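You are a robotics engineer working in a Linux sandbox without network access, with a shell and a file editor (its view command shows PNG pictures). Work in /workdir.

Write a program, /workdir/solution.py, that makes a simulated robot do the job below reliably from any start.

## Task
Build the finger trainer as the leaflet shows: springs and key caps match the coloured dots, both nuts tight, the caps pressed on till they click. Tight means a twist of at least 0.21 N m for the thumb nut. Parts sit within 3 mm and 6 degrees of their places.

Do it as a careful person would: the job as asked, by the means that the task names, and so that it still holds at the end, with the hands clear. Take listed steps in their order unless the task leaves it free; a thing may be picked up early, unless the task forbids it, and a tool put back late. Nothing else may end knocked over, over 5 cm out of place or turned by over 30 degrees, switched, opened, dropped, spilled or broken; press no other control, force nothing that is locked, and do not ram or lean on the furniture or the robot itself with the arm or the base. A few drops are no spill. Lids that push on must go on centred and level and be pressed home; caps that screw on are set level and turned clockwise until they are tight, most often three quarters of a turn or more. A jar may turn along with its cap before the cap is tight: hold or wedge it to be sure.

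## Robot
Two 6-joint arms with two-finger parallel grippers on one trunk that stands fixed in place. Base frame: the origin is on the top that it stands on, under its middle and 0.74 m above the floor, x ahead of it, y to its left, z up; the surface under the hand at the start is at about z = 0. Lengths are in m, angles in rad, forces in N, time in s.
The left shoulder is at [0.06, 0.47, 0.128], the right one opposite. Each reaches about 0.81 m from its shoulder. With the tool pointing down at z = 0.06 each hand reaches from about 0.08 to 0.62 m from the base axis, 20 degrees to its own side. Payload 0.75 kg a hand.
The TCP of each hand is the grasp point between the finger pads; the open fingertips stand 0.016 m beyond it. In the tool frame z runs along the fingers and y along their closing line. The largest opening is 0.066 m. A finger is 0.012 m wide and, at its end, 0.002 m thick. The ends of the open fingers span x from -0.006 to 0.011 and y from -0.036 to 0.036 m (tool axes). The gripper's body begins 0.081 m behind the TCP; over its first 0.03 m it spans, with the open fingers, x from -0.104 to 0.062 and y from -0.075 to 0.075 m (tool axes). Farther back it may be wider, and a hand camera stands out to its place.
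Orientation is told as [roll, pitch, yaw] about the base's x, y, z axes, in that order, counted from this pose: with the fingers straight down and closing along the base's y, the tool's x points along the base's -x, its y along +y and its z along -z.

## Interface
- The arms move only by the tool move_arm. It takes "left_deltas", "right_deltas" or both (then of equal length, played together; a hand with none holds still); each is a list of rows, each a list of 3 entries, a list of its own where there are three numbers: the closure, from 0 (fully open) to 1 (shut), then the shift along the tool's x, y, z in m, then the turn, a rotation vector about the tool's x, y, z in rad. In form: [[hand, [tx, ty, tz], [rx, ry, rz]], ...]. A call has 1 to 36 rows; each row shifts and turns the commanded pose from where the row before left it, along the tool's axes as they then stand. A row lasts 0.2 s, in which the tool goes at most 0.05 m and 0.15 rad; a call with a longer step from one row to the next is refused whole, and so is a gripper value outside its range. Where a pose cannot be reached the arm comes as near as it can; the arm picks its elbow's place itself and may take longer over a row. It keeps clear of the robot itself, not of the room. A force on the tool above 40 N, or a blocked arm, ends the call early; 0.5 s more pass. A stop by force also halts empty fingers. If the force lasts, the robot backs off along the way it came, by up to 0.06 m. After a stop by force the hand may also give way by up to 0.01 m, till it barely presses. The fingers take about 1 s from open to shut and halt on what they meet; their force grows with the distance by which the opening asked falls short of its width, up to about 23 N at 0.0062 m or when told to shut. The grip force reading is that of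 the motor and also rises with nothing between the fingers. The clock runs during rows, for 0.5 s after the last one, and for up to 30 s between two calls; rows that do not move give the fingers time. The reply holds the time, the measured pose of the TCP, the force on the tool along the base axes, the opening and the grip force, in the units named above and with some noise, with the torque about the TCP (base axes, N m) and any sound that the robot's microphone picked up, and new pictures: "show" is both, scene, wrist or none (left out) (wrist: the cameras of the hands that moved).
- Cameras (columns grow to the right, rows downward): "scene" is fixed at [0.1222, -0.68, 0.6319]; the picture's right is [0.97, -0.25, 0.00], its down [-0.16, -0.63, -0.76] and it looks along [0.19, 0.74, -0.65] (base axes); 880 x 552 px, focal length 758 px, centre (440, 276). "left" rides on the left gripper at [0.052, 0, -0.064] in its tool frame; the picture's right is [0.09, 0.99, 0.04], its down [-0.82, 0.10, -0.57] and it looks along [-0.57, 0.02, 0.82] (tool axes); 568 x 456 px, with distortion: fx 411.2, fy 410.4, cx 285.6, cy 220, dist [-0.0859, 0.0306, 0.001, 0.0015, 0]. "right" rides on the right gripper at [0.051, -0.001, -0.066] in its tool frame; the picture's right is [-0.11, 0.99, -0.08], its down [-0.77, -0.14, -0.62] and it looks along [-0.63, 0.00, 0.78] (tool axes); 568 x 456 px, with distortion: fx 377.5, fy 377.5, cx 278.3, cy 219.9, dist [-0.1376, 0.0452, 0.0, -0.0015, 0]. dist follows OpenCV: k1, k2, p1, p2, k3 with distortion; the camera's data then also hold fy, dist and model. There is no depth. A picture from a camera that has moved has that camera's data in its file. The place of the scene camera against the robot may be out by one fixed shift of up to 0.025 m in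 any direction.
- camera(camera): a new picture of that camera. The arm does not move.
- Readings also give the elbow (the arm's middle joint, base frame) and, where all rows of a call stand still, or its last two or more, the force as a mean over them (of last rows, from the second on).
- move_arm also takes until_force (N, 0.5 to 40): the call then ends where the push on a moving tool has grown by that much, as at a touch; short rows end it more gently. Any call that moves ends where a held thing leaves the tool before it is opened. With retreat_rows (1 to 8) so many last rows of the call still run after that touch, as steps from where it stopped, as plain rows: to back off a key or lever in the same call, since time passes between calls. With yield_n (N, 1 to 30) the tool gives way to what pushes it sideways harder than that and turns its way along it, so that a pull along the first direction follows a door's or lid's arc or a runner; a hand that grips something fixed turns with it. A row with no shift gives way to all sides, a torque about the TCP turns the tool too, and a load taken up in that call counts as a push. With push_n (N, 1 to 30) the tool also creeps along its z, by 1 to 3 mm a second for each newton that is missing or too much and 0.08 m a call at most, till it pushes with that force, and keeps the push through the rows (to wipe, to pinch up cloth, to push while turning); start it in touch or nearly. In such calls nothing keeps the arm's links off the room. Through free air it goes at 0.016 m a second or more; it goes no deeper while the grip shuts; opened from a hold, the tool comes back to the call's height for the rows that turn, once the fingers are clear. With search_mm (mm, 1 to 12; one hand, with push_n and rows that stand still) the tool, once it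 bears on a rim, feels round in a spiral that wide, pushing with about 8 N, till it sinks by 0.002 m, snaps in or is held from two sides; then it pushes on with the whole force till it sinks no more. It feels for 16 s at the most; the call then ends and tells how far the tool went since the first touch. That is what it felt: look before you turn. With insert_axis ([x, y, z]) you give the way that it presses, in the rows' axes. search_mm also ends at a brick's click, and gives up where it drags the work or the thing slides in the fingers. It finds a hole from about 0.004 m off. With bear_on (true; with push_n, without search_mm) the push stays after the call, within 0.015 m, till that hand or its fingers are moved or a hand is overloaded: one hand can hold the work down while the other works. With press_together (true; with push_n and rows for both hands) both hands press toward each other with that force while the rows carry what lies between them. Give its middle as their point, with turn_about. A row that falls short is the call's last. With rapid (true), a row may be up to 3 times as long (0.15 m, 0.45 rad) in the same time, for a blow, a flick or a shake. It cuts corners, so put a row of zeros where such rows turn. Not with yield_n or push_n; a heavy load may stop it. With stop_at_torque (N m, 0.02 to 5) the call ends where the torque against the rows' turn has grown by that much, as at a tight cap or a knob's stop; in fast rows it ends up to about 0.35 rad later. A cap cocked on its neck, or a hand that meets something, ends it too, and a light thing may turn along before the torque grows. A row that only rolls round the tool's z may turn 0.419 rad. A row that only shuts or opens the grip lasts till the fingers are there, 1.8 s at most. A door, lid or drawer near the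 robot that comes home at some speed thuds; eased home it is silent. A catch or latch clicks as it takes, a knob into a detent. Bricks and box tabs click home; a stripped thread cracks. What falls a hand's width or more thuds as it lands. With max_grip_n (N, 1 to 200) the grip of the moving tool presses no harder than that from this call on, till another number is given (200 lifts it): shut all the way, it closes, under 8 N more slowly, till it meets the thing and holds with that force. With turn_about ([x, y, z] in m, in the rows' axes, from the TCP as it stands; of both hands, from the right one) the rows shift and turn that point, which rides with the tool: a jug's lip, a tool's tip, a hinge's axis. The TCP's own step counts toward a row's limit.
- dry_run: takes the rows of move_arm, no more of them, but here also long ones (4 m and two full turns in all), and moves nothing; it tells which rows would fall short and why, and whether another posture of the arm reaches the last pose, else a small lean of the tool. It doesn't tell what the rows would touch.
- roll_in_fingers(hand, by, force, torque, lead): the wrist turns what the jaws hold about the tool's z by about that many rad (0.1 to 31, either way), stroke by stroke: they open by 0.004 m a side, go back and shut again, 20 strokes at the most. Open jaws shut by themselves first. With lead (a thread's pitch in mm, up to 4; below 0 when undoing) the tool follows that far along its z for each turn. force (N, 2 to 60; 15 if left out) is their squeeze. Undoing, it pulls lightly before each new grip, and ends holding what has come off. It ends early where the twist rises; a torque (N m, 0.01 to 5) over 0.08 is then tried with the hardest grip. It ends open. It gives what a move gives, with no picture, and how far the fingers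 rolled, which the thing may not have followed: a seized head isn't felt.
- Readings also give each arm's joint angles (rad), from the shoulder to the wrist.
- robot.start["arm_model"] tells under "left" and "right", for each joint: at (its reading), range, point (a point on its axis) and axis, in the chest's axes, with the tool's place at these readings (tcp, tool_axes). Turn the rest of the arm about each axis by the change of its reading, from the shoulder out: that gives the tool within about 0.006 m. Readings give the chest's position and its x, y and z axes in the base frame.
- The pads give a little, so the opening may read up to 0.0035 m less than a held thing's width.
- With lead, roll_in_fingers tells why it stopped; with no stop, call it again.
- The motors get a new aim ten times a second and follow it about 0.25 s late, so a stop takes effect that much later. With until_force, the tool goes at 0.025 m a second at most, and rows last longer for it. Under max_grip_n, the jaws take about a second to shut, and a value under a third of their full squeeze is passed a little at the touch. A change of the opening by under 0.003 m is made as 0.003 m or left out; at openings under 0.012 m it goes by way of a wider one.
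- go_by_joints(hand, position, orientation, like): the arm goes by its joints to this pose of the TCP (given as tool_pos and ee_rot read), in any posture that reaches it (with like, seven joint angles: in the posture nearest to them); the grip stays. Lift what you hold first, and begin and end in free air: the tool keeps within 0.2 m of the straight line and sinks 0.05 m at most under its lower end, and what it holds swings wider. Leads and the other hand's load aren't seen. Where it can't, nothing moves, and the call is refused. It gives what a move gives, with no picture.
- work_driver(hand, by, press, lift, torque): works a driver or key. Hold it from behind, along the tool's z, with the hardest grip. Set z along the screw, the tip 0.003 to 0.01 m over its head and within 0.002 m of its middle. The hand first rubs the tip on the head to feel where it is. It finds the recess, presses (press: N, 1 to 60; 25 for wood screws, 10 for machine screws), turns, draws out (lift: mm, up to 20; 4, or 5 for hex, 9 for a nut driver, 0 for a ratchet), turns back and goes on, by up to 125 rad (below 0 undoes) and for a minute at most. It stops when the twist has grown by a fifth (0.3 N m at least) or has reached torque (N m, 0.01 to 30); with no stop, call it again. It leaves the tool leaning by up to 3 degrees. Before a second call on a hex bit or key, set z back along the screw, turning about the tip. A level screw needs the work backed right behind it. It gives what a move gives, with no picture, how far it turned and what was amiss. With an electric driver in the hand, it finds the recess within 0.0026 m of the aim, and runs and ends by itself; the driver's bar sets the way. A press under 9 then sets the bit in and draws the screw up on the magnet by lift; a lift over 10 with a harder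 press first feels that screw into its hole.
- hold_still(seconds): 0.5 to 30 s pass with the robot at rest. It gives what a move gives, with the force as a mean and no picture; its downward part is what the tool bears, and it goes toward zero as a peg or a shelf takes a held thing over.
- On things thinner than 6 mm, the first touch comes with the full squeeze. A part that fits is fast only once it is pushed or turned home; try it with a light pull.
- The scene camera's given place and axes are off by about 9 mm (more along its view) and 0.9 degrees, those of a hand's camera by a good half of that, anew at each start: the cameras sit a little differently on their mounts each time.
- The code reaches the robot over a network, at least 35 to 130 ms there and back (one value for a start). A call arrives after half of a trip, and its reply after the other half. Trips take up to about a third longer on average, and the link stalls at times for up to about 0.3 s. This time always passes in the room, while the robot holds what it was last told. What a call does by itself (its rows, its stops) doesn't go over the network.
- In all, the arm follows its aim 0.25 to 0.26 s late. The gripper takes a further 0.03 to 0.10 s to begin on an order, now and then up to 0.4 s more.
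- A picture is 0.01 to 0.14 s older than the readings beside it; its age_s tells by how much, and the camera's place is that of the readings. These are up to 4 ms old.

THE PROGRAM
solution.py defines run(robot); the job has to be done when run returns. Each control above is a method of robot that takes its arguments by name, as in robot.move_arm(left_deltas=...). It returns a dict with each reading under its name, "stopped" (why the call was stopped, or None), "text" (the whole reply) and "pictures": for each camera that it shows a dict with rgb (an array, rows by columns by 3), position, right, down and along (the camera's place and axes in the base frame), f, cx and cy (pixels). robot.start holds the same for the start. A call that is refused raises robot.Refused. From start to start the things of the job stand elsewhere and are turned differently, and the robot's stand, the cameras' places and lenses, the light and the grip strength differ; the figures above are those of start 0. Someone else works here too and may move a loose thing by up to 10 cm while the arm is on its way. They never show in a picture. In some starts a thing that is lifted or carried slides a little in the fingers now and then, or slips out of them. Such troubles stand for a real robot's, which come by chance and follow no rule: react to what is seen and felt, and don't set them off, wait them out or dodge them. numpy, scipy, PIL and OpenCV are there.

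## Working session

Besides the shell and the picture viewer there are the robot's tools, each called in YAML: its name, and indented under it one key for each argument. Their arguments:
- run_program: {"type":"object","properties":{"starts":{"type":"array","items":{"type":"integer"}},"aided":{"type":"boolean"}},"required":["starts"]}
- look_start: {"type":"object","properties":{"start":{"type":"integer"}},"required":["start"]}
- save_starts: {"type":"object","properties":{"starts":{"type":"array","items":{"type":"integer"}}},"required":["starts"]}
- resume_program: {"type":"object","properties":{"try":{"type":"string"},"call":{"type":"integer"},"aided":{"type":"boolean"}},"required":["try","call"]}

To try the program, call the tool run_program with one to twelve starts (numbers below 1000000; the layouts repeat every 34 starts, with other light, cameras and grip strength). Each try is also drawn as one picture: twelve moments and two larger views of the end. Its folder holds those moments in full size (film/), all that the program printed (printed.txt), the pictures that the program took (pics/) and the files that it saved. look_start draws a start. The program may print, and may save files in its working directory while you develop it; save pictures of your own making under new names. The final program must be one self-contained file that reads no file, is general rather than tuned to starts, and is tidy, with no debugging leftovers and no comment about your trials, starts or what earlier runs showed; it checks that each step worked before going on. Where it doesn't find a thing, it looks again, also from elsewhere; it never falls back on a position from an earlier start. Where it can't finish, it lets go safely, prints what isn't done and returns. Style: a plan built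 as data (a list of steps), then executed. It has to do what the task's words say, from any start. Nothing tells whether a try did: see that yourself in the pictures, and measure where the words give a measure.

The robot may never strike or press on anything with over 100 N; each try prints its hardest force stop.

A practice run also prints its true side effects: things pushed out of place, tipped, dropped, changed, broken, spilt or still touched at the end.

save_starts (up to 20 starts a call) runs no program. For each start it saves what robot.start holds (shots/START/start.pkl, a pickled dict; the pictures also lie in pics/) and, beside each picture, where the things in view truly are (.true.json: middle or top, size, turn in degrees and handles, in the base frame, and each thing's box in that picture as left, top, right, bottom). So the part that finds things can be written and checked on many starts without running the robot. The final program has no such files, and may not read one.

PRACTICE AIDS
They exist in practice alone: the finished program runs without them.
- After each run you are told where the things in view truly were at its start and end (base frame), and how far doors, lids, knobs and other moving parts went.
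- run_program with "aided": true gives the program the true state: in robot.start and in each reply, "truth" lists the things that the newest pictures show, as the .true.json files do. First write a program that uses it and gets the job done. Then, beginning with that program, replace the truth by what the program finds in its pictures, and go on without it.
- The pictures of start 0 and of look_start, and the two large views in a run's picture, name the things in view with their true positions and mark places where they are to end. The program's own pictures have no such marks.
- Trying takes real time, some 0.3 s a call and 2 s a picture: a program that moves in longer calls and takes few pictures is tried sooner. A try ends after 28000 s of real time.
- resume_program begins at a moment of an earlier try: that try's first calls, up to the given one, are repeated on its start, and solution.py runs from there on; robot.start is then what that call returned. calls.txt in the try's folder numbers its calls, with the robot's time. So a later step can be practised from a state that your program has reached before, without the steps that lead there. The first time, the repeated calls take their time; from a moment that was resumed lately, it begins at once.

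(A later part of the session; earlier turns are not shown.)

View /workdir/view/a.png

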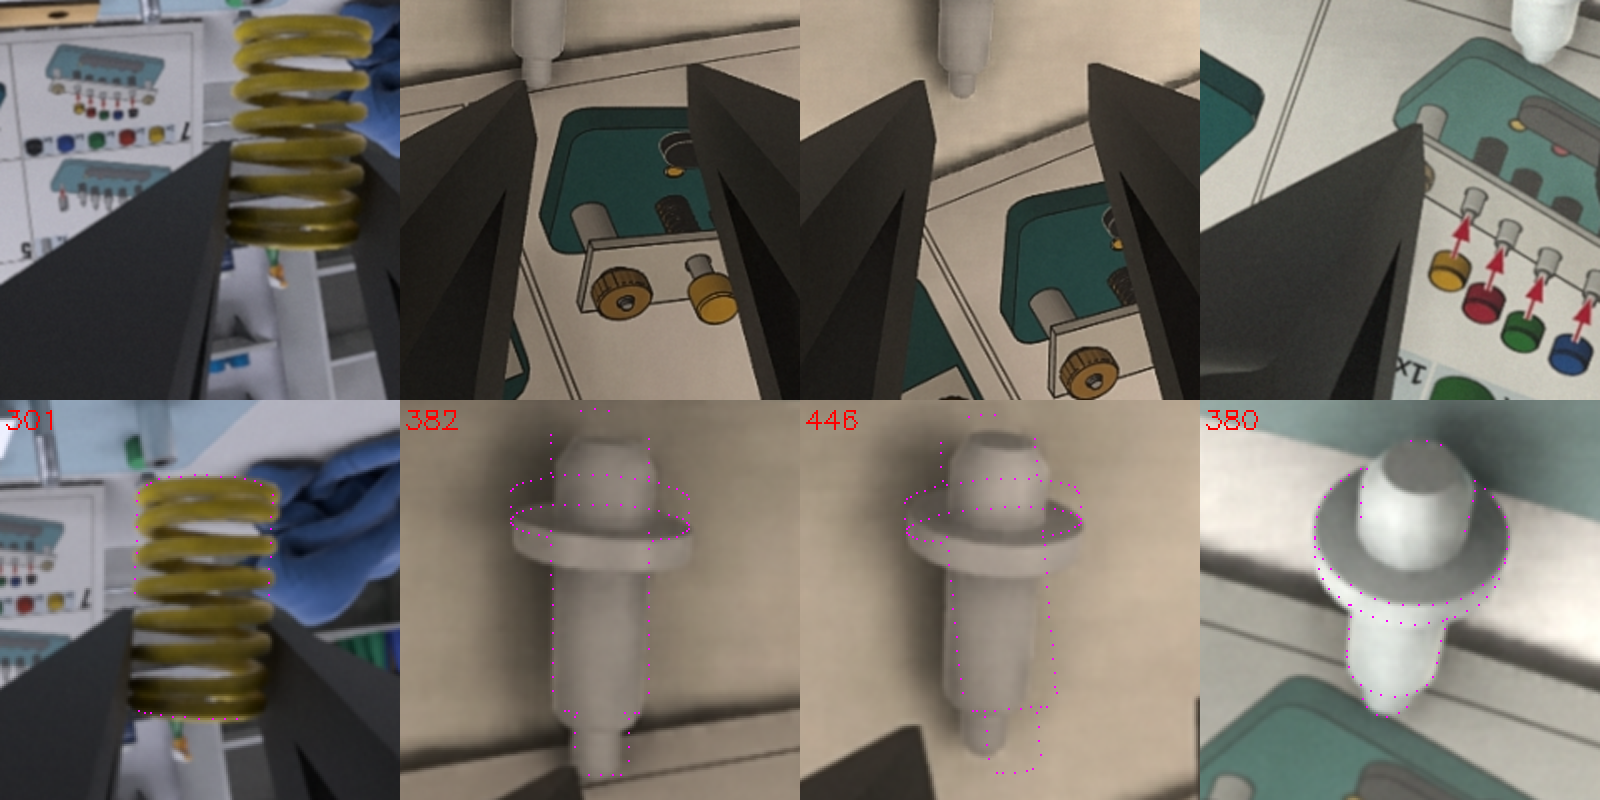

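```bash
cd /workdir && wc -l src/*.py && cat build.sh && cat src/a_geometry.py src/b_view.py
```

```text
  172 src/a_geometry.py
  218 src/b_view.py
  223 src/c_arm.py
  122 src/d_base.py
  100 src/e_shapes.py
  262 src/f_world.py
  156 src/g_grasps.py
  409 src/h_skills.py
   70 src/y_plan.py
    9 src/z_main.py
 1741 total
#!/bin/bash
# usage: build.sh [final | MAIN.py [CHECKPOINT.pkl]]   (a checkpoint becomes BLOB for restore(robot, BLOB))
cd /workdir
if [ "$1" = final ]; then cat src/*.py | grep -v '# DEV$' > solution.py
else cat src/[a-y]_*.py ${1:-src/z_main.py} dev/tail.py > solution.py; fi
[ -n "$2" ] && python -c "import base64,zlib;print('BLOB =',base64.b64encode(zlib.compress(open('$2','rb').read())))" >> solution.py
python -m py_compile solution.py && wc -l solution.py
"""Builds the finger trainer with two soft arms and their hand cameras.

Each arm first calibrates itself on the trainer's base. Parts are found by
fitting their outlines to pictures, moved along grasps that are checked against
a model of the table, and looked at again once they are in place.
"""
import collections
import copy
import functools
import itertools
from dataclasses import dataclass, field, replace

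import cv2
import numpy as np
from scipy import ndimage
from scipy.spatial.transform import Rotation

MM = 0.001
DEG = np.pi / 180
UP = np.array([0.0, 0.0, 1.0])


class Trouble(Exception):
    """A step did not work out; the plan decides whether to try it again."""


# ---------------------------------------------------------------- geometry

def turn(vector):
    return cv2.Rodrigues(np.asarray(vector, float))[0]


def about(axis, angles):
    """Rotations about a coordinate axis, for one angle or many."""
    i, j = (axis + 1) % 3, (axis + 2) % 3
    rotation = np.zeros(np.shape(angles) + (3, 3))
    rotation[..., axis, axis] = 1
    rotation[..., i, i] = rotation[..., j, j] = np.cos(angles)
    rotation[..., j, i] = np.sin(angles)
    rotation[..., i, j] = -rotation[..., j, i]
    return rotation


about_x, about_y, about_z = (functools.partial(about, axis) for axis in range(3))


def frame(rotation=None, origin=(0, 0, 0)):
    pose = np.eye(4)
    if rotation is not None:
        pose[:3, :3] = rotation
    pose[:3, 3] = origin
    return pose


def invert(pose):
    return frame(pose[:3, :3].T, -pose[:3, 3] @ pose[:3, :3])


def apply(pose, points):
    return np.asarray(points, float) @ pose[:3, :3].T + pose[:3, 3]


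def shifted(pose, shift):
    return frame(pose[:3, :3], pose[:3, 3] + shift)


def nudged(pose, step):
    """The pose turned by step[:3] and shifted by step[3:], in its own axes."""
    return pose @ frame(turn(step[:3]), step[3:6])


def step_to(pose, goal):
    """The step that nudged() needs to take the pose to the goal."""
    change = invert(pose) @ goal
    return np.r_[Rotation.from_matrix(change[:3, :3]).as_rotvec(), change[:3, 3]]


def length(vectors):
    return np.sqrt(np.sum(np.square(vectors), -1))


def unit(vectors):
    return vectors / (length(vectors)[..., None] + 1e-12)


def beyond(values, slack):
    return values - np.clip(values, -slack, slack)


def angle_between(a, b):
    return np.arccos(np.clip(unit(a) @ unit(b), -1, 1))


def along(axis, origin=(0, 0, 0)):
    """A pose with the given z axis and a level y axis."""
    return frame(about_z(np.arctan2(axis[1], axis[0])) @ about_y(angle_between(axis, UP)), origin)


def lattice(*ranges):
    return np.stack(np.meshgrid(*ranges, indexing="ij"), -1).astype(float)


def least_misfit(misfits, x, rounds=8):
    """Gauss-Newton steps on misfits that are given in standard deviations; outliers count for less."""
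    for _ in range(rounds):
        errors = misfits(x)
        slopes = np.array([misfits(x + step) - errors for step in 1e-4 * np.eye(len(x))]) / 1e-4
        weighted = slopes / np.sqrt(1 + (errors / 3) ** 2)
        x = x - np.linalg.solve(weighted @ slopes.T, weighted @ errors)
    return x


# -------------------------------------------------------------- kinematics

JOINTS = [0, 1, 3, 4, 5, 6]


class Linkage:
    """Closed-form kinematics of one arm, measured off the robot's arm model."""

    def __init__(self, model, chest):
        point, axis = np.array(model["point"]), np.array(model["axis"])
        self.shoulder = point[1] + chest
        self.upper = length(point[3] - point[1])
        self.fore = length(point[5] - point[3])
        self.hand = length(model["tcp"] - point[5])
        self.crook = np.arctan2(np.cross(UP, point[3] - point[1]) @ axis[1], point[3, 2] - point[1, 2]) - model["at"][1]
        self.low, self.high = np.array(model["range"])[JOINTS].T
        self.tilt = np.eye(3)

    def reseated(self, tilt, shift):
        """The same arm on a mount that is a little out of level and out of place."""
        other = copy.copy(self)
        other.tilt, other.shoulder = turn([*tilt, 0]), self.shoulder + shift
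        return other

    def chain(self, q):
        """The tool's pose, and each joint's axis and a point on it."""
        r2 = self.tilt @ about_z(q[0]) @ about_y(q[1] + self.crook)
        r3 = r2 @ about_y(q[2] - self.crook)
        r5 = r3 @ about_z(q[3]) @ about_y(q[4])
        elbow = self.shoulder + self.upper * r2[:, 2]
        wrist = elbow + self.fore * r3[:, 2]
        axes = np.array([self.tilt[:, 2], r2[:, 1], r2[:, 1], r3[:, 2], r5[:, 1], r5[:, 2]])
        points = np.array([self.shoulder, self.shoulder, elbow, wrist, wrist, wrist])
        return frame(r5 @ about_z(q[5]), wrist + self.hand * r5[:, 2]), axes, points

    def pose(self, q):
        return self.chain(q)[0]

    def jacobian(self, q, point):
        """Turn and shift of a point on the tool for each joint, in base axes."""
        _, axes, points = self.chain(q)
        return np.c_[axes, np.cross(axes, point - points)].T

    def wrist(self, poses):
        return poses[..., :3, 3] - self.hand * poses[..., :3, 2] - self.shoulder

    def spare_reach(self, poses):
        return self.upper + self.fore - length(self.wrist(poses))

    def joints(self, poses):
        x, y, z = np.moveaxis(self.wrist(poses) @ self.tilt, -1, 0)
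        cosine = (x * x + y * y + z * z - self.upper ** 2 - self.fore ** 2) / (2 * self.upper * self.fore)
        swing, bend = np.arctan2(y, x), np.arccos(np.clip(cosine, -1, 1))
        lift = (np.arctan2(np.hypot(x, y), z)
                - np.arctan2(self.fore * np.sin(bend), self.upper + self.fore * np.cos(bend)))
        rest = about_y(-lift - bend) @ about_z(-swing) @ self.tilt.T @ poses[..., :3, :3]
        return np.stack([swing, lift - self.crook, bend + self.crook, np.arctan2(rest[..., 1, 2], rest[..., 0, 2]),
                         np.arccos(np.clip(rest[..., 2, 2], -1, 1)), np.arctan2(rest[..., 2, 1], -rest[..., 2, 0])], -1)




# ---------------------------------------------------------------- pictures

# Sections through one finger: z, from x, to x, and how far its inner and outer faces lie behind the pad.
FINGER = np.array([[16, -2, 8.5, 0, 1.5], [-26, -20, 21, 2.5, 22], [-44, -28, 31, 4, 28], [-62, -22, 23, 4, 28]]) * MM


def finger_corners(opening, side):
    """Four corners for each section of a finger, in the tool's frame."""
    z, low, high = FINGER.T[:3]
    inner, outer = side * (opening / 2 + FINGER.T[3:])
    return np.stack([np.c_[x, y, z] for x, y in ((low, inner), (high, inner), (high, outer), (low, outer))], 1)


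class View:
    """A hand camera's picture with the pose from which it was taken."""

    def __init__(self, picture, pose, mount, opening):
        self.pixels = cv2.GaussianBlur(np.asarray(picture["rgb"], np.float32), (0, 0), 0.7)
        self.pose = pose
        self.focal = np.array([picture["f"], picture.get("fy", picture["f"])])
        self.centre = np.array([picture["cx"], picture["cy"]])
        self.distortion = np.asarray(picture.get("dist", np.zeros(5)), float)
        self.free = np.ones(self.pixels.shape[:2], np.uint8)
        for side in (-1, 1):
            corners = finger_corners(opening, side)[:3]
            outline = np.concatenate([corners[:-1] + share * np.diff(corners, axis=0) for share in np.linspace(0, 1, 8)])
            hull = cv2.convexHull(self.project(apply(pose @ invert(mount), outline.reshape(-1, 3))).astype(np.int32))
            cv2.fillConvexPoly(self.free, hull, 0)
        self.free = cv2.erode(self.free, np.ones((7, 7)), borderValue=0)

    @property
    def eye(self):
        return self.pose[:3, 3]

    def project(self, points):
        seen = (points - self.eye) @ self.pose[:3, :3]
        flat = seen[..., :2] / np.maximum(seen[..., 2], length(seen[..., :2]) / 1.6 + 1e-9)[..., None]
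        x, y = flat[..., 0], flat[..., 1]
        k1, k2, p1, p2, k3 = self.distortion
        r = x * x + y * y
        bulge = 1 + r * (k1 + r * (k2 + r * k3))
        bent = np.stack([x * bulge + 2 * p1 * x * y + p2 * (r + 2 * x * x),
                         y * bulge + 2 * p2 * x * y + p1 * (r + 2 * y * y)], -1)
        return bent * self.focal + self.centre

    def sample(self, uv, image=None):
        """Values of the picture, or of an image like it, at pixel positions."""
        image = self.pixels if image is None else image
        flat = uv.reshape(-1, 2).astype(np.float32)
        padded = np.resize(flat, (len(flat) // 512 + 1, 512, 2))
        values = cv2.remap(image, padded, None, cv2.INTER_LINEAR, borderMode=cv2.BORDER_REPLICATE)
        return values.reshape(-1, *image.shape[2:])[:len(flat)].reshape(uv.shape[:-1] + image.shape[2:])

    def shows(self, uv):
        return self.sample(uv, self.free) > 0

    def normals(self, points, tangents):
        """Pixel positions of edge points, and the directions that lead out of the shape there."""
        uv = self.project(points)
        way = unit(self.project(points + 1e-4 * tangents) - uv)
        return uv, np.stack([-way[..., 1], way[..., 0]], -1)

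    def find_edges(self, uv, normals, signs, reach):
        """Offsets to the nearest strong edges, and how clear each is: near 1 at best, 0 where there is none."""
        steps = np.arange(-reach - 1, reach + 1.01, 0.5)
        lines = uv[:, None] + normals[:, None] * steps[:, None]
        colours = self.sample(lines)
        drop = colours[:, :-2] - colours[:, 2:]
        strength = np.where(signs[:, None] == 0, length(drop), signs[:, None] * drop.sum(2) / np.sqrt(3))
        middle = strength[:, 1:-1]
        peaks = (middle >= strength[:, :-2]) & (middle > strength[:, 2:]) & (middle > 3.5) & self.shows(lines[:, 2:-2])
        merit = peaks * np.sqrt(np.abs(middle)) * np.exp(-0.5 * (steps[2:-2] / reach) ** 2)
        rows, best = np.arange(len(uv)), merit.argmax(1)
        before, top, after = (strength[rows, best + i] for i in range(3))
        found = peaks[rows, best]
        offsets = steps[best + 2] + 0.25 * (before - after) / np.minimum(before - 2 * top + after, -1e-6)
        edges, aside = uv + normals * (offsets * found)[:, None], normals[:, ::-1] * (1, -1)
        askew = length(self.sample(edges + aside) - self.sample(edges - aside))
        return offsets * found, found * top ** 2 / (top ** 2 + askew ** 2 + 30)


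# An outline is an array with a row for each edge point: its place, its tangent (anticlockwise as the
# eye sees the shape) and a sign: 1 where the inside is brighter, -1 where darker, 0 where unknown.

def circle(centre, radius, sign=0, count=24):
    angles = (np.arange(count) + 0.5) * 2 * np.pi / count
    c, s, zero = np.cos(angles), np.sin(angles), np.zeros(count)
    return np.c_[centre + radius * np.c_[c, s, zero], -s, c, zero, zero + sign]


def line(start, end, sign=0, count=12):
    start, end = np.asarray(start, float), np.asarray(end, float)
    shares = (np.arange(count)[:, None] + 0.5) / count
    return np.c_[start + shares * (end - start), np.tile(np.r_[unit(end - start), sign], (count, 1))]


def far_side(outline, eye):
    """The points of a level outline at which the wall under it is turned away from the eye."""
    return outline[np.sum(np.cross(outline[:, 3:6], UP) * (eye - outline[:, :3]), 1) < 0]


@dataclass
class Fit:
    """A fitted pose, with the share of the outline that lies on edges: in all, and on its weakest side."""
    pose: np.ndarray
    information: np.ndarray
    support: float
    weakest: float
    points: int

    @property
    def merit(self):
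        return (self.support + self.weakest) / 2


def fit_pose(outline_from, guess, spread, views, reaches=(6, 4, 3, 2, 2), hidden=None):
    """Draws a shape's outline onto the edges in the views.

    spread holds the standard deviations of the guess in its own axes (turn, then shift), or a covariance.
    hidden(points, eye) tells which points lie behind other things.
    """
    spread = np.asarray(spread, float)
    prior = np.diag(spread ** -2) if spread.ndim == 1 else np.linalg.inv(spread)
    pose = guess
    for reach in reaches:
        rows = [np.zeros((0, 8))]
        for view in views:
            outline = outline_from(apply(invert(pose), view.eye))
            outline = outline[view.shows(view.project(apply(pose, outline[:, :3])))]
            if hidden and len(outline):
                outline = outline[~hidden(apply(pose, outline[:, :3]), view.eye)]
            if not len(outline):
                continue
            points = apply(pose, outline[:, :3])
            uv, normals = view.normals(points, outline[:, 3:6] @ pose[:3, :3].T)
            moved = view.project(points[:, None] + 1e-5 * pose[:3, :3].T) - uv[:, None]
            slope = np.sum(moved * normals[:, None], 2) / 1e-5
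            rows.append(np.column_stack([np.cross(outline[:, :3], slope), slope,
                                         *view.find_edges(uv, normals, outline[:, 6], reach)]))
        rows = np.concatenate(rows)
        slopes, offsets, clarity = rows[:, :6], rows[:, 6], rows[:, 7]
        step, pull = np.zeros(6), prior @ step_to(pose, guess)
        for width in np.geomspace(reach / 2, 0.3 + reach / 8, 5):
            weights = clarity / (1 + ((offsets - slopes @ step) / width) ** 2)
            information = slopes.T @ (slopes * weights[:, None])
            step = np.linalg.solve(information + prior, slopes.T @ (weights * offsets) + pull)
        pose = nudged(pose, step)
    hits = clarity / (1 + ((offsets - slopes @ step) / (0.75 * reach)) ** 4)
    ways = unit((slopes[:, 3:] @ pose[:3, :3].T)[:, :2])
    facing = np.maximum(ways @ circle(0, 1, count=12)[:, :2].T, 0) ** 4
    return Fit(pose, information, hits.sum() / (len(hits) + 5), np.min(hits @ facing / (facing.sum(0) + 1)), len(hits))


def variations(pose, pivot, *steps):
    """The pose, moved with the pivot's frame by each combination of steps; a step is one of six axes and its values."""
    moves = [[value * np.eye(6)[axis] for value in values] for axis, values in steps]
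    return [nudged(pivot, np.sum(combination, 0)) @ invert(pivot) @ pose for combination in itertools.product(*moves)]


def best_fit(outline_from, guesses, spread, views, hidden=None):
    fits = (fit_pose(outline_from, guess, spread, views, (5, 3, 3), hidden) for guess in guesses)
    return max(fits, key=lambda fit: fit.merit)


def peaks(score, least, distance):
    """Indices of the local maxima, the highest first."""
    found = np.argwhere((score == ndimage.maximum_filter(score, distance)) & (score > least))
    return found[np.argsort(-score[tuple(found.T)])]


class EdgeField:
    """For level slices through a box: how well the views agree on a level edge, and which way it runs."""
    CELL = np.array([1.25, 1.25, 3.0]) * MM

    def __init__(self, views, low, high):
        self.views, self.low = views, np.asarray(low)
        xs, ys, zs = (np.arange(*span) for span in zip(low, high, self.CELL))
        total = np.zeros((len(zs), len(xs), len(ys), 3), np.float32)
        for view in views:
            uv = view.project(lattice(xs, ys, zs[:1])[:, :, 0])
            gx, gy = np.gradient(cv2.GaussianBlur(view.sample(uv), (0, 0), 0.5), axis=(0, 1))
            xx, xy, yy = (np.sum(product, 2) for product in (gx * gx, gx * gy, gy * gy))
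            energy = (xx + yy + cv2.dilate(xx + yy, np.ones((5, 5)))) / 2 + 120
            edges = np.dstack([xx - yy, 2 * xy, energy]) * (view.shows(uv) / energy)[..., None]
            under = ((view.eye - low) / self.CELL)[1::-1]
            for layer, z in zip(total, zs):
                shrink = (view.eye[2] - z) / (view.eye[2] - zs[0])
                layer += cv2.warpAffine(edges, np.c_[shrink * np.eye(2), (1 - shrink) * under], (len(ys), len(xs)))
        self.edges = np.moveaxis(total[..., :2] / (total[..., 2:] + 0.5), -1, 0).copy()

    def match(self, outline):
        """For each cell, the evidence for an outline that is centred over it; its heights count as they are."""
        cells = np.round((outline[:, :3] - self.low * UP) / self.CELL).astype(int)
        across = 2 * np.arctan2(outline[:, 3], -outline[:, 4])
        ways = np.c_[np.cos(across), np.sin(across)]
        layers, rows, columns = self.edges.shape[1:]
        score = np.zeros((rows, columns), np.float32)
        for (i, j, k), shares in zip(cells, (ways - ways.mean(0)).tolist()):
            target = score[max(-i, 0):rows - i, max(-j, 0):columns - j]
            for edges, share in zip(self.edges[:, np.clip(k, 0, layers - 1)], shares):
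                target += share * edges[max(i, 0):rows + i, max(j, 0):columns + j]
        return score / len(outline)

    def search(self, outline_from, poses, count):
        """The likeliest places for a shape that stands like one of the poses, whose x and y are zero."""
        best, which = np.full(self.edges.shape[2:], -1, np.float32), np.zeros(self.edges.shape[2:], int)
        for index, pose in enumerate(poses):
            outline = outline_from(apply(invert(pose), 100 * UP))
            outline = outline[::len(outline) // 80 + 1]
            score = self.match(np.c_[apply(pose, outline[:, :3]), outline[:, 3:6] @ pose[:3, :3].T])
            which[score > best] = index
            best = np.maximum(best, score)
        return [(best[i, j], shifted(poses[which[i, j]], (self.low + (i, j, 0) * self.CELL) * (1, 1, 0)))
                for i, j in peaks(best, 0.1, 7)[:count]]
```

```bash
cd /workdir && cat src/c_arm.py
```

```text
# -------------------------------------------------------------------- arms

DOWN = np.diag([-1.0, 1.0, -1.0])
WIDEST = 0.066
FRICTION_LAG = np.array([2, 19, 6, 2.5, 4, 3]) * 1e-3
SWING_PLAY = 1.1 * MM


class Stopped(Trouble):
    """The robot ended a move early."""


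class Arm:
    """Moves one arm in true coordinates.

    The joints read with fixed offsets, which calibration finds. They also come to rest behind their
    command, by a lag for each direction that is learnt on the way and added to every command.
    """

    def __init__(self, robot, name):
        self.robot, self.name = robot, name
        self.given_linkage = Linkage(robot.start["arm_model"][name], np.array(robot.start["chest position"]))
        self.linkage = self.given_linkage
        self.side = np.sign(self.linkage.shoulder[1])
        self.offsets = np.zeros(6)
        self.lags = {1: -FRICTION_LAG, -1: FRICTION_LAG}
        self.ways = np.ones(6)
        self.closure, self.clicks = 0.0, 0
        self.take(robot.start)
        self.given_mount = invert(self.read_pose) @ self.read_camera(robot.start["pictures"][name])
        self.mount = self.given_mount
        self.command, self.command_known = self.read_pose, False

    def take(self, reply):
        roll, pitch, yaw = reply[f"{self.name}_ee_rot"]
        self.read_pose = frame(about_z(yaw) @ about_y(pitch) @ about_x(roll) @ DOWN, reply[f"{self.name}_tool_pos"])
        self.read_joints = self.given_linkage.joints(self.read_pose)
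        self.opening = reply[f"{self.name}_grip_width"]
        self.clicks += any(sound in str(reply.get("heard")) for sound in ("snap", "click"))
        self.reply = reply

    @staticmethod
    def read_camera(picture):
        u, _, v = np.linalg.svd(np.c_[picture["right"], picture["down"], picture["along"]])
        return frame(u @ v, picture["position"])

    @property
    def joints(self):
        return self.read_joints + self.offsets

    @property
    def pose(self):
        return self.linkage.pose(self.joints)

    def bearing(self, point):
        way = point - self.linkage.shoulder
        return np.arctan2(way[1], way[0])

    def reaches(self, poses, spare=0.008):
        q = self.linkage.joints(poses) - self.offsets
        return (np.all((q > self.linkage.low + 0.06) & (q < self.linkage.high - 0.06), -1)
                & (q[..., 4] > 0.3) & (np.abs(q[..., 3]) < 1.9) & (self.linkage.spare_reach(poses) > spare))

    def within_reach(self, pose, spare=0.004):
        """The pose, drawn level toward the shoulder if it is too far away."""
        wrist = self.linkage.wrist(pose)
        limit = np.sqrt((self.linkage.upper + self.linkage.fore - spare) ** 2 - wrist[2] ** 2)
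        return shifted(pose, np.r_[unit(wrist[:2]) * min(0, limit - length(wrist[:2])), 0])

    def lag(self, q):
        sag = np.array([0, 0.004 + 0.028 * np.sin(q[1] + self.linkage.crook), 0.003, 0, 0.002, 0])
        return sag + np.where(self.ways > 0, self.lags[1], self.lags[-1])

    def command_for(self, q):
        return self.given_linkage.pose(q - self.offsets - self.lag(q))

    @property
    def aim(self):
        """The pose that the present command stands for."""
        return self.linkage.pose(self.given_linkage.joints(self.command) + self.offsets + self.lag(self.joints))

    def send(self, commands, **options):
        """Plays commanded poses, a row or more for each."""
        rows, last = [], self.command
        for command in commands:
            step = step_to(last, command).round(9)
            most = 0.148 if np.delete(step, 2).any() else 0.41
            count = int(max(length(step[:3]) / most, length(step[3:]) / 0.049)) + 1
            for i in range(count):
                shift = step[3:] / count @ turn(step[:3] * i / count)
                rows.append([float(self.closure), shift.tolist(), (step[:3] / count).tolist()])
            last = command
        for first in range(0, len(rows), 36):
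            wanted = options if first + 36 >= len(rows) else {**options, "show": "none"}
            self.take(self.robot.move_arm(**{f"{self.name}_deltas": rows[first:first + 36]}, **wanted))
            if self.reply["stopped"]:
                self.command, self.command_known = self.read_pose, False
                raise Stopped(self.reply["stopped"])
        self.command = last

    def regain_command(self):
        """In free air, makes the robot's commanded pose the one that is reckoned here."""
        r = self.command[:3, :3] @ DOWN
        angles = [np.arctan2(r[2, 1], r[2, 2]), -np.arcsin(r[2, 0]), np.arctan2(r[1, 0], r[0, 0])]
        try:
            self.take(self.robot.go_by_joints(hand=self.name, position=self.command[:3, 3].tolist(),
                                              orientation=[float(angle) for angle in angles],
                                              like=self.reply[f"{self.name}_joint angles"]))
        except self.robot.Refused:
            return
        self.command_known = True

    def follow(self, path, free=True, rest=0, **options):
        """Goes through true joint positions. A free move also teaches the lags."""
        commands, last = [], self.linkage.joints(self.aim)
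        for q in path:
            before = self.ways
            self.ways = np.where(np.abs(q - last) > 2e-4, np.sign(q - last), before)
            if not commands and np.any(self.ways[1:3] != before[1:3]):
                commands.append(self.command_for(last))
            commands.append(self.command_for(q))
            last = q
        self.send(commands + commands[-1:] * rest, **options)
        if free:
            for way, lag in self.lags.items():
                learnt = lag + 0.25 * (self.joints - last) * (self.ways == way)
                self.lags[way] = np.clip(learnt + way * FRICTION_LAG, -0.02, 0.02) - way * FRICTION_LAG

    def path(self, start, goal, stride):
        """Joint positions along a straight line, slower toward its ends."""
        q0, q1 = self.linkage.joints(start), self.linkage.joints(goal)
        turning = [self.linkage.pose(q0 + (q1 - q0) * share) for share in np.linspace(0, 1, 5)]
        angle = sum(length(step_to(a, b)[:3]) for a, b in zip(turning, turning[1:]))
        shift = goal[:3, 3] - start[:3, 3]
        paces = np.r_[0.5, np.ones(int(max(length(shift) / stride, angle / 0.135))), 0.5]
        poses = [frame(self.linkage.pose(q0 + (q1 - q0) * share)[:3, :3], start[:3, 3] + shift * share)
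                 for share in np.cumsum(paces) / paces.sum()]
        return [self.linkage.joints(self.within_reach(pose, 0.002)) for pose in poses]

    def go(self, *goals, stride=0.04, **options):
        poses = [self.aim] + [self.within_reach(goal, 0.002) for goal in goals]
        self.follow([q for a, b in zip(poses, poses[1:]) for q in self.path(a, b, stride)], **options)

    def sink(self, goal, point, depth, slack=0.0):
        """One short step down, steering a point of the tool to stay over the place where the goal has it."""
        here = apply(self.pose, point)
        axes = about_z(self.bearing(here))
        radial, across, _ = beyond((apply(goal, point) - here) @ axes, slack)
        lead = np.sign(across) * (self.command - self.read_pose)[:3, 3] @ axes[:, 1]
        across += np.sign(beyond(across, 0.35 * MM)) * np.clip(SWING_PLAY - lead, 0, 2 * SWING_PLAY)
        twist = beyond(self.pose[:3, :3] @ step_to(self.pose, goal)[:3], np.array([0.006, 0.006, 0.001]) + 5 * slack)
        pivot = apply(self.aim, point)
        change = frame(turn(twist * (0.3, 0.3, 0.8)), pivot + axes @ (0.7 * radial, 0.8 * across, -depth))
        self.send([self.command_for(self.linkage.joints(change @ shifted(self.aim, -pivot)))])

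    def height_over(self, goal, point):
        return apply(self.pose, point)[2] - apply(goal, point)[2]

    @property
    def push(self):
        return self.reply[f"{self.name}_ft_force"][2]

    def lower(self, goal, point, height, step=2.2 * MM, slack=0.0, limit=np.inf):
        """Sinks to a height over the goal, or till the push reads more than the limit; gives the hardest push."""
        hardest = 0.0
        for _ in range(int((self.height_over(goal, point) - height) / step) + 8):
            rest = self.height_over(goal, point) - height
            if rest < 0.6 * MM or hardest > limit:
                break
            self.sink(goal, point, min(step, max(rest, 1.2 * MM)), slack)
            hardest = max(hardest, self.push)
            log('    sink', (apply(self.pose, point) - apply(goal, point)) @ about_z(self.bearing(goal[:3, 3])) * 1e3, (step_to(goal, self.pose)[:3] * 1e3).round(), self.push)  # DEV
        return hardest

    def roll(self, angle, pace=0.4, rest=0, **options):
        """Turns the wrist alone; with the hand pointing down, a positive angle is clockwise."""
        angles = np.r_[np.linspace(0, angle, int(abs(angle) / pace) + 2)[1:], [angle] * rest]
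        self.send([self.command @ frame(about_z(angle)) for angle in angles], **options)

    def press(self, depth):
        """Shifts the command down, so that the hand bears harder on what it touches."""
        self.send([shifted(self.command, -depth * UP)])

    @property
    def twist(self):
        return self.reply[f"{self.name}_moment"][2]

    def set_opening(self, opening, **options):
        self.closure = np.clip(1 - opening / WIDEST, 0, 1)
        self.send([self.command], **options)

    def look(self, *goals, **options):
        """Goes through the poses, if there are any, and takes a picture."""
        if goals:
            self.go(*goals, rest=1, show="wrist", **options)
        pictures = self.reply.get("pictures") if goals else None
        picture = (pictures or self.robot.camera(camera=self.name)["pictures"])[self.name]
        read_joints = self.given_linkage.joints(self.read_camera(picture) @ invert(self.given_mount))
        view = View(picture, self.linkage.pose(read_joints + self.offsets) @ self.mount, self.mount, self.opening)
        view.arm, view.read_joints = self, read_joints
        return view

    def viewpoint(self, target, height, outward=0.0, sideways=0.0, spin=0.0, heading=None):
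        """A tool pose from which the camera, that high above the target, has it in the middle of the picture.

        The line of sight leans toward the heading by outward, or by more if the arm is too short. Unless
        it is given, the heading is away from the shoulder. Without spin the camera rides behind the hand.
        """
        heading = self.bearing(target) if heading is None else heading
        for lean in np.arange(outward, 60 * DEG, 4 * DEG):
            axes = (about_z(heading) @ about_y(-lean) @ about_x(sideways)
                    @ about_z(spin + np.pi / 2) @ about_x(np.pi))
            pose = frame(axes, target + axes[:, 2] * height / axes[2, 2]) @ invert(self.mount)
            if self.linkage.spare_reach(pose) > 0.01:
                break
        return self.within_reach(pose)

    @property
    def home(self):
        spot = np.array([0.26, 0.42 * self.side, 0.24])
        return frame(about_z(self.bearing(spot)) @ DOWN, spot)
```

```bash
cd /workdir && cat src/d_base.py src/e_shapes.py
```

```text
# ------------------------------------------------- the base and calibration

# The kit's drawing, at scale 1, in the base's frame: x along the dots, y toward the pegs, z up from its top.
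DOTS = np.array([[32 * i, -12, 0] for i in range(-2, 3)]) * MM
PEGS = np.array([[-64, 11, 0], [-32, 26, 0], [0, 32, 0], [32, 28, 0], [64, 18, 0]]) * MM
STUDS = np.array([[-108, 22, 0], [108, 22, 0]]) * MM
PEG_HEIGHT, STUD_HEIGHT, BASE_THICKNESS = 8.7 * MM, 58.8 * MM, 18.3 * MM
PLATE_SEAT, PALM_REST = np.array([[0, 22, 35], [0, -37.5, 0]]) * MM
BASE_HALF = np.array([124.6, 54.55]) * MM

# How far an arm may be from what it reads: joint offsets, the camera's turn and shift, the mount's tilt and shift.
ARM_SPREAD = np.r_[np.array([1, 0.7, 1, 2.5, 1.5, 2.5]) * DEG, [0.006] * 3, [5 * MM] * 3, [0.006] * 2, [4 * MM] * 3]

# Lean away from the shoulder, lean to the side and spin of the line of sight (degrees), and its height.
CALIBRATION_LOOKS = [(40, -25, 10, 0.20), (15, -15, 90, 0.23), (-5, 0, 160, 0.21), (25, 10, 125, 0.24),
                     (40, 25, -10, 0.19), (15, 15, -90, 0.21), (20, -15, -125, 0.21), (0, 0, -160, 0.27)]


def base_outline(scale, eye):
    x, y, z, corner = *BASE_HALF, -1.8 * MM, 16 * MM
    rim = [line((corner - x, -y, z), (x - corner, -y, z), count=30), line((x, corner - y, z), (x, y - corner, z)),
           line((x - corner, y, z), (corner - x, y, z), count=30), line((-x, y - corner, z), (-x, corner - y, z))]
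    stud_tops = [circle(stud + STUD_HEIGHT * UP, 3.05 * MM) for stud in STUDS]
    outline = np.concatenate([circle(dot, 6.4 * MM, 1) for dot in DOTS]
                             + [circle(peg + PEG_HEIGHT * UP, 4.05 * MM, 1, 16) for peg in PEGS]
                             + [far_side(np.concatenate(rim + stud_tops), eye / scale)])
    outline[:, :3] *= scale
    return outline


def white_rings(view, height):
    """Places on a level plane at which the picture shows a thin bright ring, as around each coloured dot."""
    cell = 0.7 * MM
    middle = view.eye + view.pose[:3, 2] * (height - view.eye[2]) / view.pose[2, 2]
    plane = middle + lattice(np.arange(-0.22, 0.22, cell), np.arange(-0.22, 0.22, cell), [0])[:, :, 0]
    image = view.sample(view.project(plane), view.pixels.min(2))

    def beside(radius, angle):
        return np.roll(image, np.round(radius * MM / cell * np.r_[np.cos(angle), np.sin(angle)]).astype(int), (0, 1))

    contrast = [np.max([beside(radius, angle) for radius in (4.9, 5.6, 6.3)], 0)
                - np.maximum(beside(2.5, angle), beside(8.8, angle)) for angle in np.arange(12) * np.pi / 6]
    return plane[tuple(peaks(np.sort(contrast, 0)[:4].mean(0), 15, 21)[:30].T)]


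def find_base(view, height):
    """The base's pose and scale as one picture shows them if its top is at that height, or None."""
    rings, fits = white_rings(view, height), []
    for first, last in itertools.permutations(rings, 2):
        scale = length(last - first) / length(DOTS[-1] - DOTS[0])
        if 0.75 < scale < 1.3 and length(np.linspace(first, last, 5)[:, None] - rings).min(1).max() < 4 * MM:
            rotation = about_z(np.arctan2(*(last - first)[1::-1]))
            guess = frame(rotation, first - rotation @ DOTS[0] * scale)
            fit = fit_pose(functools.partial(base_outline, scale), guess, [0.06] * 3 + [0.005] * 3, [view],
                           (8, 8, 6, 6, 4, 3, 2, 2))
            fits.append((fit, scale))
    return max((found for found in fits if found[0].support > 0.55), key=lambda found: found[0].support, default=None)


def calibrate(arms, sightings):
    """Sets the arms' joint offsets and camera mounts so that all sightings agree.

    Gives the base's pose and scale, and the disagreement that remains, in standard deviations.
    """
    _, first, first_scale = sightings[0]
    start = np.r_[first.pose[:2, 3], 0.023, np.arctan2(first.pose[1, 0], first.pose[0, 0]), first_scale, np.zeros(34)]
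    spread = np.r_[1, 1, 0.006, 1, 1, ARM_SPREAD, ARM_SPREAD]
    noise = np.diag([0.003] * 3 + [0.0003] * 3) ** 2

    def unpack(x):
        settings = {arm: (own[:6], nudged(arm.given_mount, own[6:12]), arm.given_linkage.reseated(own[12:14], own[14:]))
                    for arm, own in zip(arms, x[5:].reshape(2, -1))}
        return frame(about_z(x[3]), x[:3]), x[4], settings

    def misfits(x):
        base, scale, settings = unpack(x)
        errors = [(x - start) / spread]
        for (view, fit, own_scale), weight in zip(sightings, weights):
            offsets, mount, linkage = settings[view.arm]
            seen = invert(view.pose) @ fit.pose
            seen[:3, 3] *= scale / own_scale
            errors.append(step_to(base, linkage.pose(view.read_joints + offsets) @ mount @ seen) @ weight)
        return np.concatenate(errors)

    weights = [np.linalg.cholesky(np.linalg.inv(np.linalg.inv(fit.information) + noise)) for _, fit, _ in sightings]
    best = least_misfit(misfits, start)
    base, scale, settings = unpack(best)
    if len(sightings) > 15: log('cal', len(sightings), (best[:5] * 1e3).round(1), np.sqrt((misfits(best)[39:].reshape(-1, 6) ** 2).mean(0)))  # DEV
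    for arm in arms:
        arm.offsets, arm.mount, arm.linkage = settings[arm]
    return base, scale, np.abs(misfits(best)).mean()


def calibrate_on_base(arms):
    """Shows the base to each hand camera from all round; gives its pose and scale, and the views."""
    sightings, base = [], None
    for arm in arms:
        known = [] if base is None else [base[:3, 3]]
        for spot in known + [np.array([x, y, 0.023]) for x in (0.28, 0.38, 0.2) for y in (0, -0.1, 0.1)]:
            view = arm.look(arm.viewpoint(spot, 0.28, 25 * DEG))
            if found := find_base(view, spot[2]):
                sightings.append((view, *found))
                break
        else:
            raise Trouble(f"the {arm.name} camera does not find the base")
        for outward, sideways, spin, height in CALIBRATION_LOOKS:
            base, _, _ = calibrate(arms, sightings)
            pose = arm.viewpoint(base[:3, 3], height, outward * DEG, -arm.side * sideways * DEG, -arm.side * spin * DEG)
            if not arm.reaches(pose):
                log('  skipped')  # DEV
                continue
            view = arm.look(pose)
            if found := find_base(view, base[2, 3]):
                sightings.append((view, *found))
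        base, scale, disagreement = calibrate(arms, sightings)
        log('disagreement', disagreement, len(sightings))  # DEV
        arm.go(arm.home)
        if disagreement > 2 or sum(view.arm is arm for view, _, _ in sightings) < 6:
            raise Trouble(f"the {arm.name} camera's views of the base do not agree")
    return base, scale, [view for view, _, _ in sightings]


# ------------------------------------------------------------------ shapes

def rectangle(half, z, sign=0, corner=0.0):
    x, y = half
    return np.concatenate([line((corner - x, -y, z), (x - corner, -y, z), sign, 30),
                           line((x, corner - y, z), (x, y - corner, z), sign),
                           line((x - corner, y, z), (corner - x, y, z), sign, 30),
                           line((-x, y - corner, z), (-x, corner - y, z), sign)])


def outside(*gaps):
    """Signed distance to a shape, from the gaps to it along axes at right angles."""
    return np.sqrt(sum(np.maximum(gap, 0) ** 2 for gap in gaps)) + np.minimum(functools.reduce(np.maximum, gaps), 0)


class Turned:
    """A round part. Its profile lists height and radius from the foot up; holes gives the radius at each end."""

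    def __init__(self, profile, holes, scale):
        self.profile = np.array(profile) * scale * MM
        self.holes = np.array(holes) * scale * MM
        self.height, self.radius = self.profile.max(0)
        self.walls = [(z0, z1, r0) for (z0, r0), (z1, r1) in zip(self.profile, self.profile[1:]) if r0 == r1]

    def distance(self, points):
        r, z = length(points[..., :2]), points[..., 2]
        return np.min([outside(r - max(r0, r1), np.maximum(z0 - z, z - z1))
                       for (z0, r0), (z1, r1) in zip(self.profile, self.profile[1:]) if z1 > z0], 0)

    def flanks(self, eye):
        pieces = []
        for (z0, z1, r), side in itertools.product(self.walls, (-1, 1)):
            if length(eye[:2]) > r + 0.2 * abs(eye[2]):
                spoke = about_z(side * np.arccos(r / length(eye[:2]))) @ unit(eye * (1, 1, 0)) * r
                count = int((z1 - z0) * length(unit(eye)[:2]) / (1.6 * MM))
                pieces.append(line(*[spoke + z0 * UP, spoke + z1 * UP][::side], count=count))
        return pieces

    def outline(self, eye):
        closed = np.r_[[[0, 0]], self.profile, [[self.height, 0]]]
        rise, flare = unit(np.diff(closed, axis=0)).T
        pieces = self.flanks(eye)
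        for i, (z, r) in enumerate(self.profile):
            if flare[i] * rise[i + 1] > rise[i] * flare[i + 1]:
                ring = circle(z * UP, r, count=int(r / (0.25 * MM)))
                sight = unit(eye - ring[:, :3])
                radial = np.sum(sight[:, :2] * ring[:, :2], 1) / r
                below, above = (rise[j] * radial - flare[j] * sight[:, 2] > 0 for j in (i, i + 1))
                sharp = rise[i] * rise[i + 1] + flare[i] * flare[i + 1] < 0.1
                pieces.append(ring[below | above if sharp else below ^ above])
        for z, hole, way in zip((0, self.height), self.holes, (-1, 1)):
            if hole and way * unit(eye - z * UP)[2] > 0.25:
                pieces.append(circle(z * UP, hole, count=int(hole / (0.25 * MM))))
        outline = np.concatenate(pieces)
        return outline[~behind(self.distance, outline[:, :3], eye, self.height)]


class Slab:
    """A flat box, with its origin in the middle of its underside and round holes as x, y and radius."""

    def __init__(self, size, scale, holes=(), corner=0):
        self.half, self.height = np.array(size[:2]) * scale * MM / 2, size[2] * scale * MM
        self.holes, self.corner = np.reshape(holes, (-1, 3)) * scale * MM, corner * scale * MM
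        self.radius = length(self.half)

    def distance(self, points):
        return outside(np.abs(points[..., 0]) - self.half[0], np.abs(points[..., 1]) - self.half[1],
                       np.abs(points[..., 2] - self.height / 2) - self.height / 2)

    def outline(self, eye):
        return np.concatenate([rectangle(self.half, self.height, corner=self.corner)]
                              + [circle((x, y, self.height), r) for x, y, r in self.holes])


def behind(distance, points, eye, depth):
    """Which points the eye cannot see, because a solid lies on the first stretch of the way to it."""
    way = points[:, None] + unit(eye - points)[:, None] * np.arange(2 * MM, depth, 2 * MM)[:, None]
    return distance(way).min(1) < -0.2 * MM


def kit_shapes(scale):
    plate_holes = np.r_[np.c_[PEGS[:, :2] / MM, [6.95] * 5], np.c_[STUDS[:, :2] / MM, [4.45] * 2]] - (0, 22, 0)
    return {
        "spring": Turned([(0, 8), (0.9, 8.9), (28.7, 8.9), (29.6, 8)], (7.1, 7.1), scale),
        "plunger": Turned([(0, 4), (2.2, 5.9), (9.2, 5.9), (9.2, 10.9), (12.4, 10.9), (12.4, 6), (33.5, 6),
                           (35, 4.8), (35, 3.4), (42, 3.4), (43, 2.4)], (0, 0), scale),
        "spacer": Turned([(0, 9), (35, 9)], (4.3, 4.3), scale),
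        "nut": Turned([(0, 7.9), (4.2, 7.9), (4.2, 13.2), (14.2, 13.2)], (4.2, 4.2), scale),
        "cap": Turned([(0, 11.9), (13.2, 11.9), (14, 11.2)], (3.6, 0), scale),
        "stud": Turned([(0, 4), (58.8, 4)], (0, 0), scale),
        "peg": Turned([(0, 6), (8.7, 6)], (0, 0), scale),
        "plate": Slab((244, 48, 6), scale, plate_holes),
        "rack": Slab((250, 30, 12), scale, [(50 * i, 0, 6.7) for i in range(-2, 3)]),
        "stick": Slab((8, 64, 12), scale),
        "mat": Slab((540, 300, 10), scale, corner=16),
        "rest": Slab((150, 25, 8), scale),
        "base": Slab((250, 110, 18.3), scale, corner=16),
    }
```

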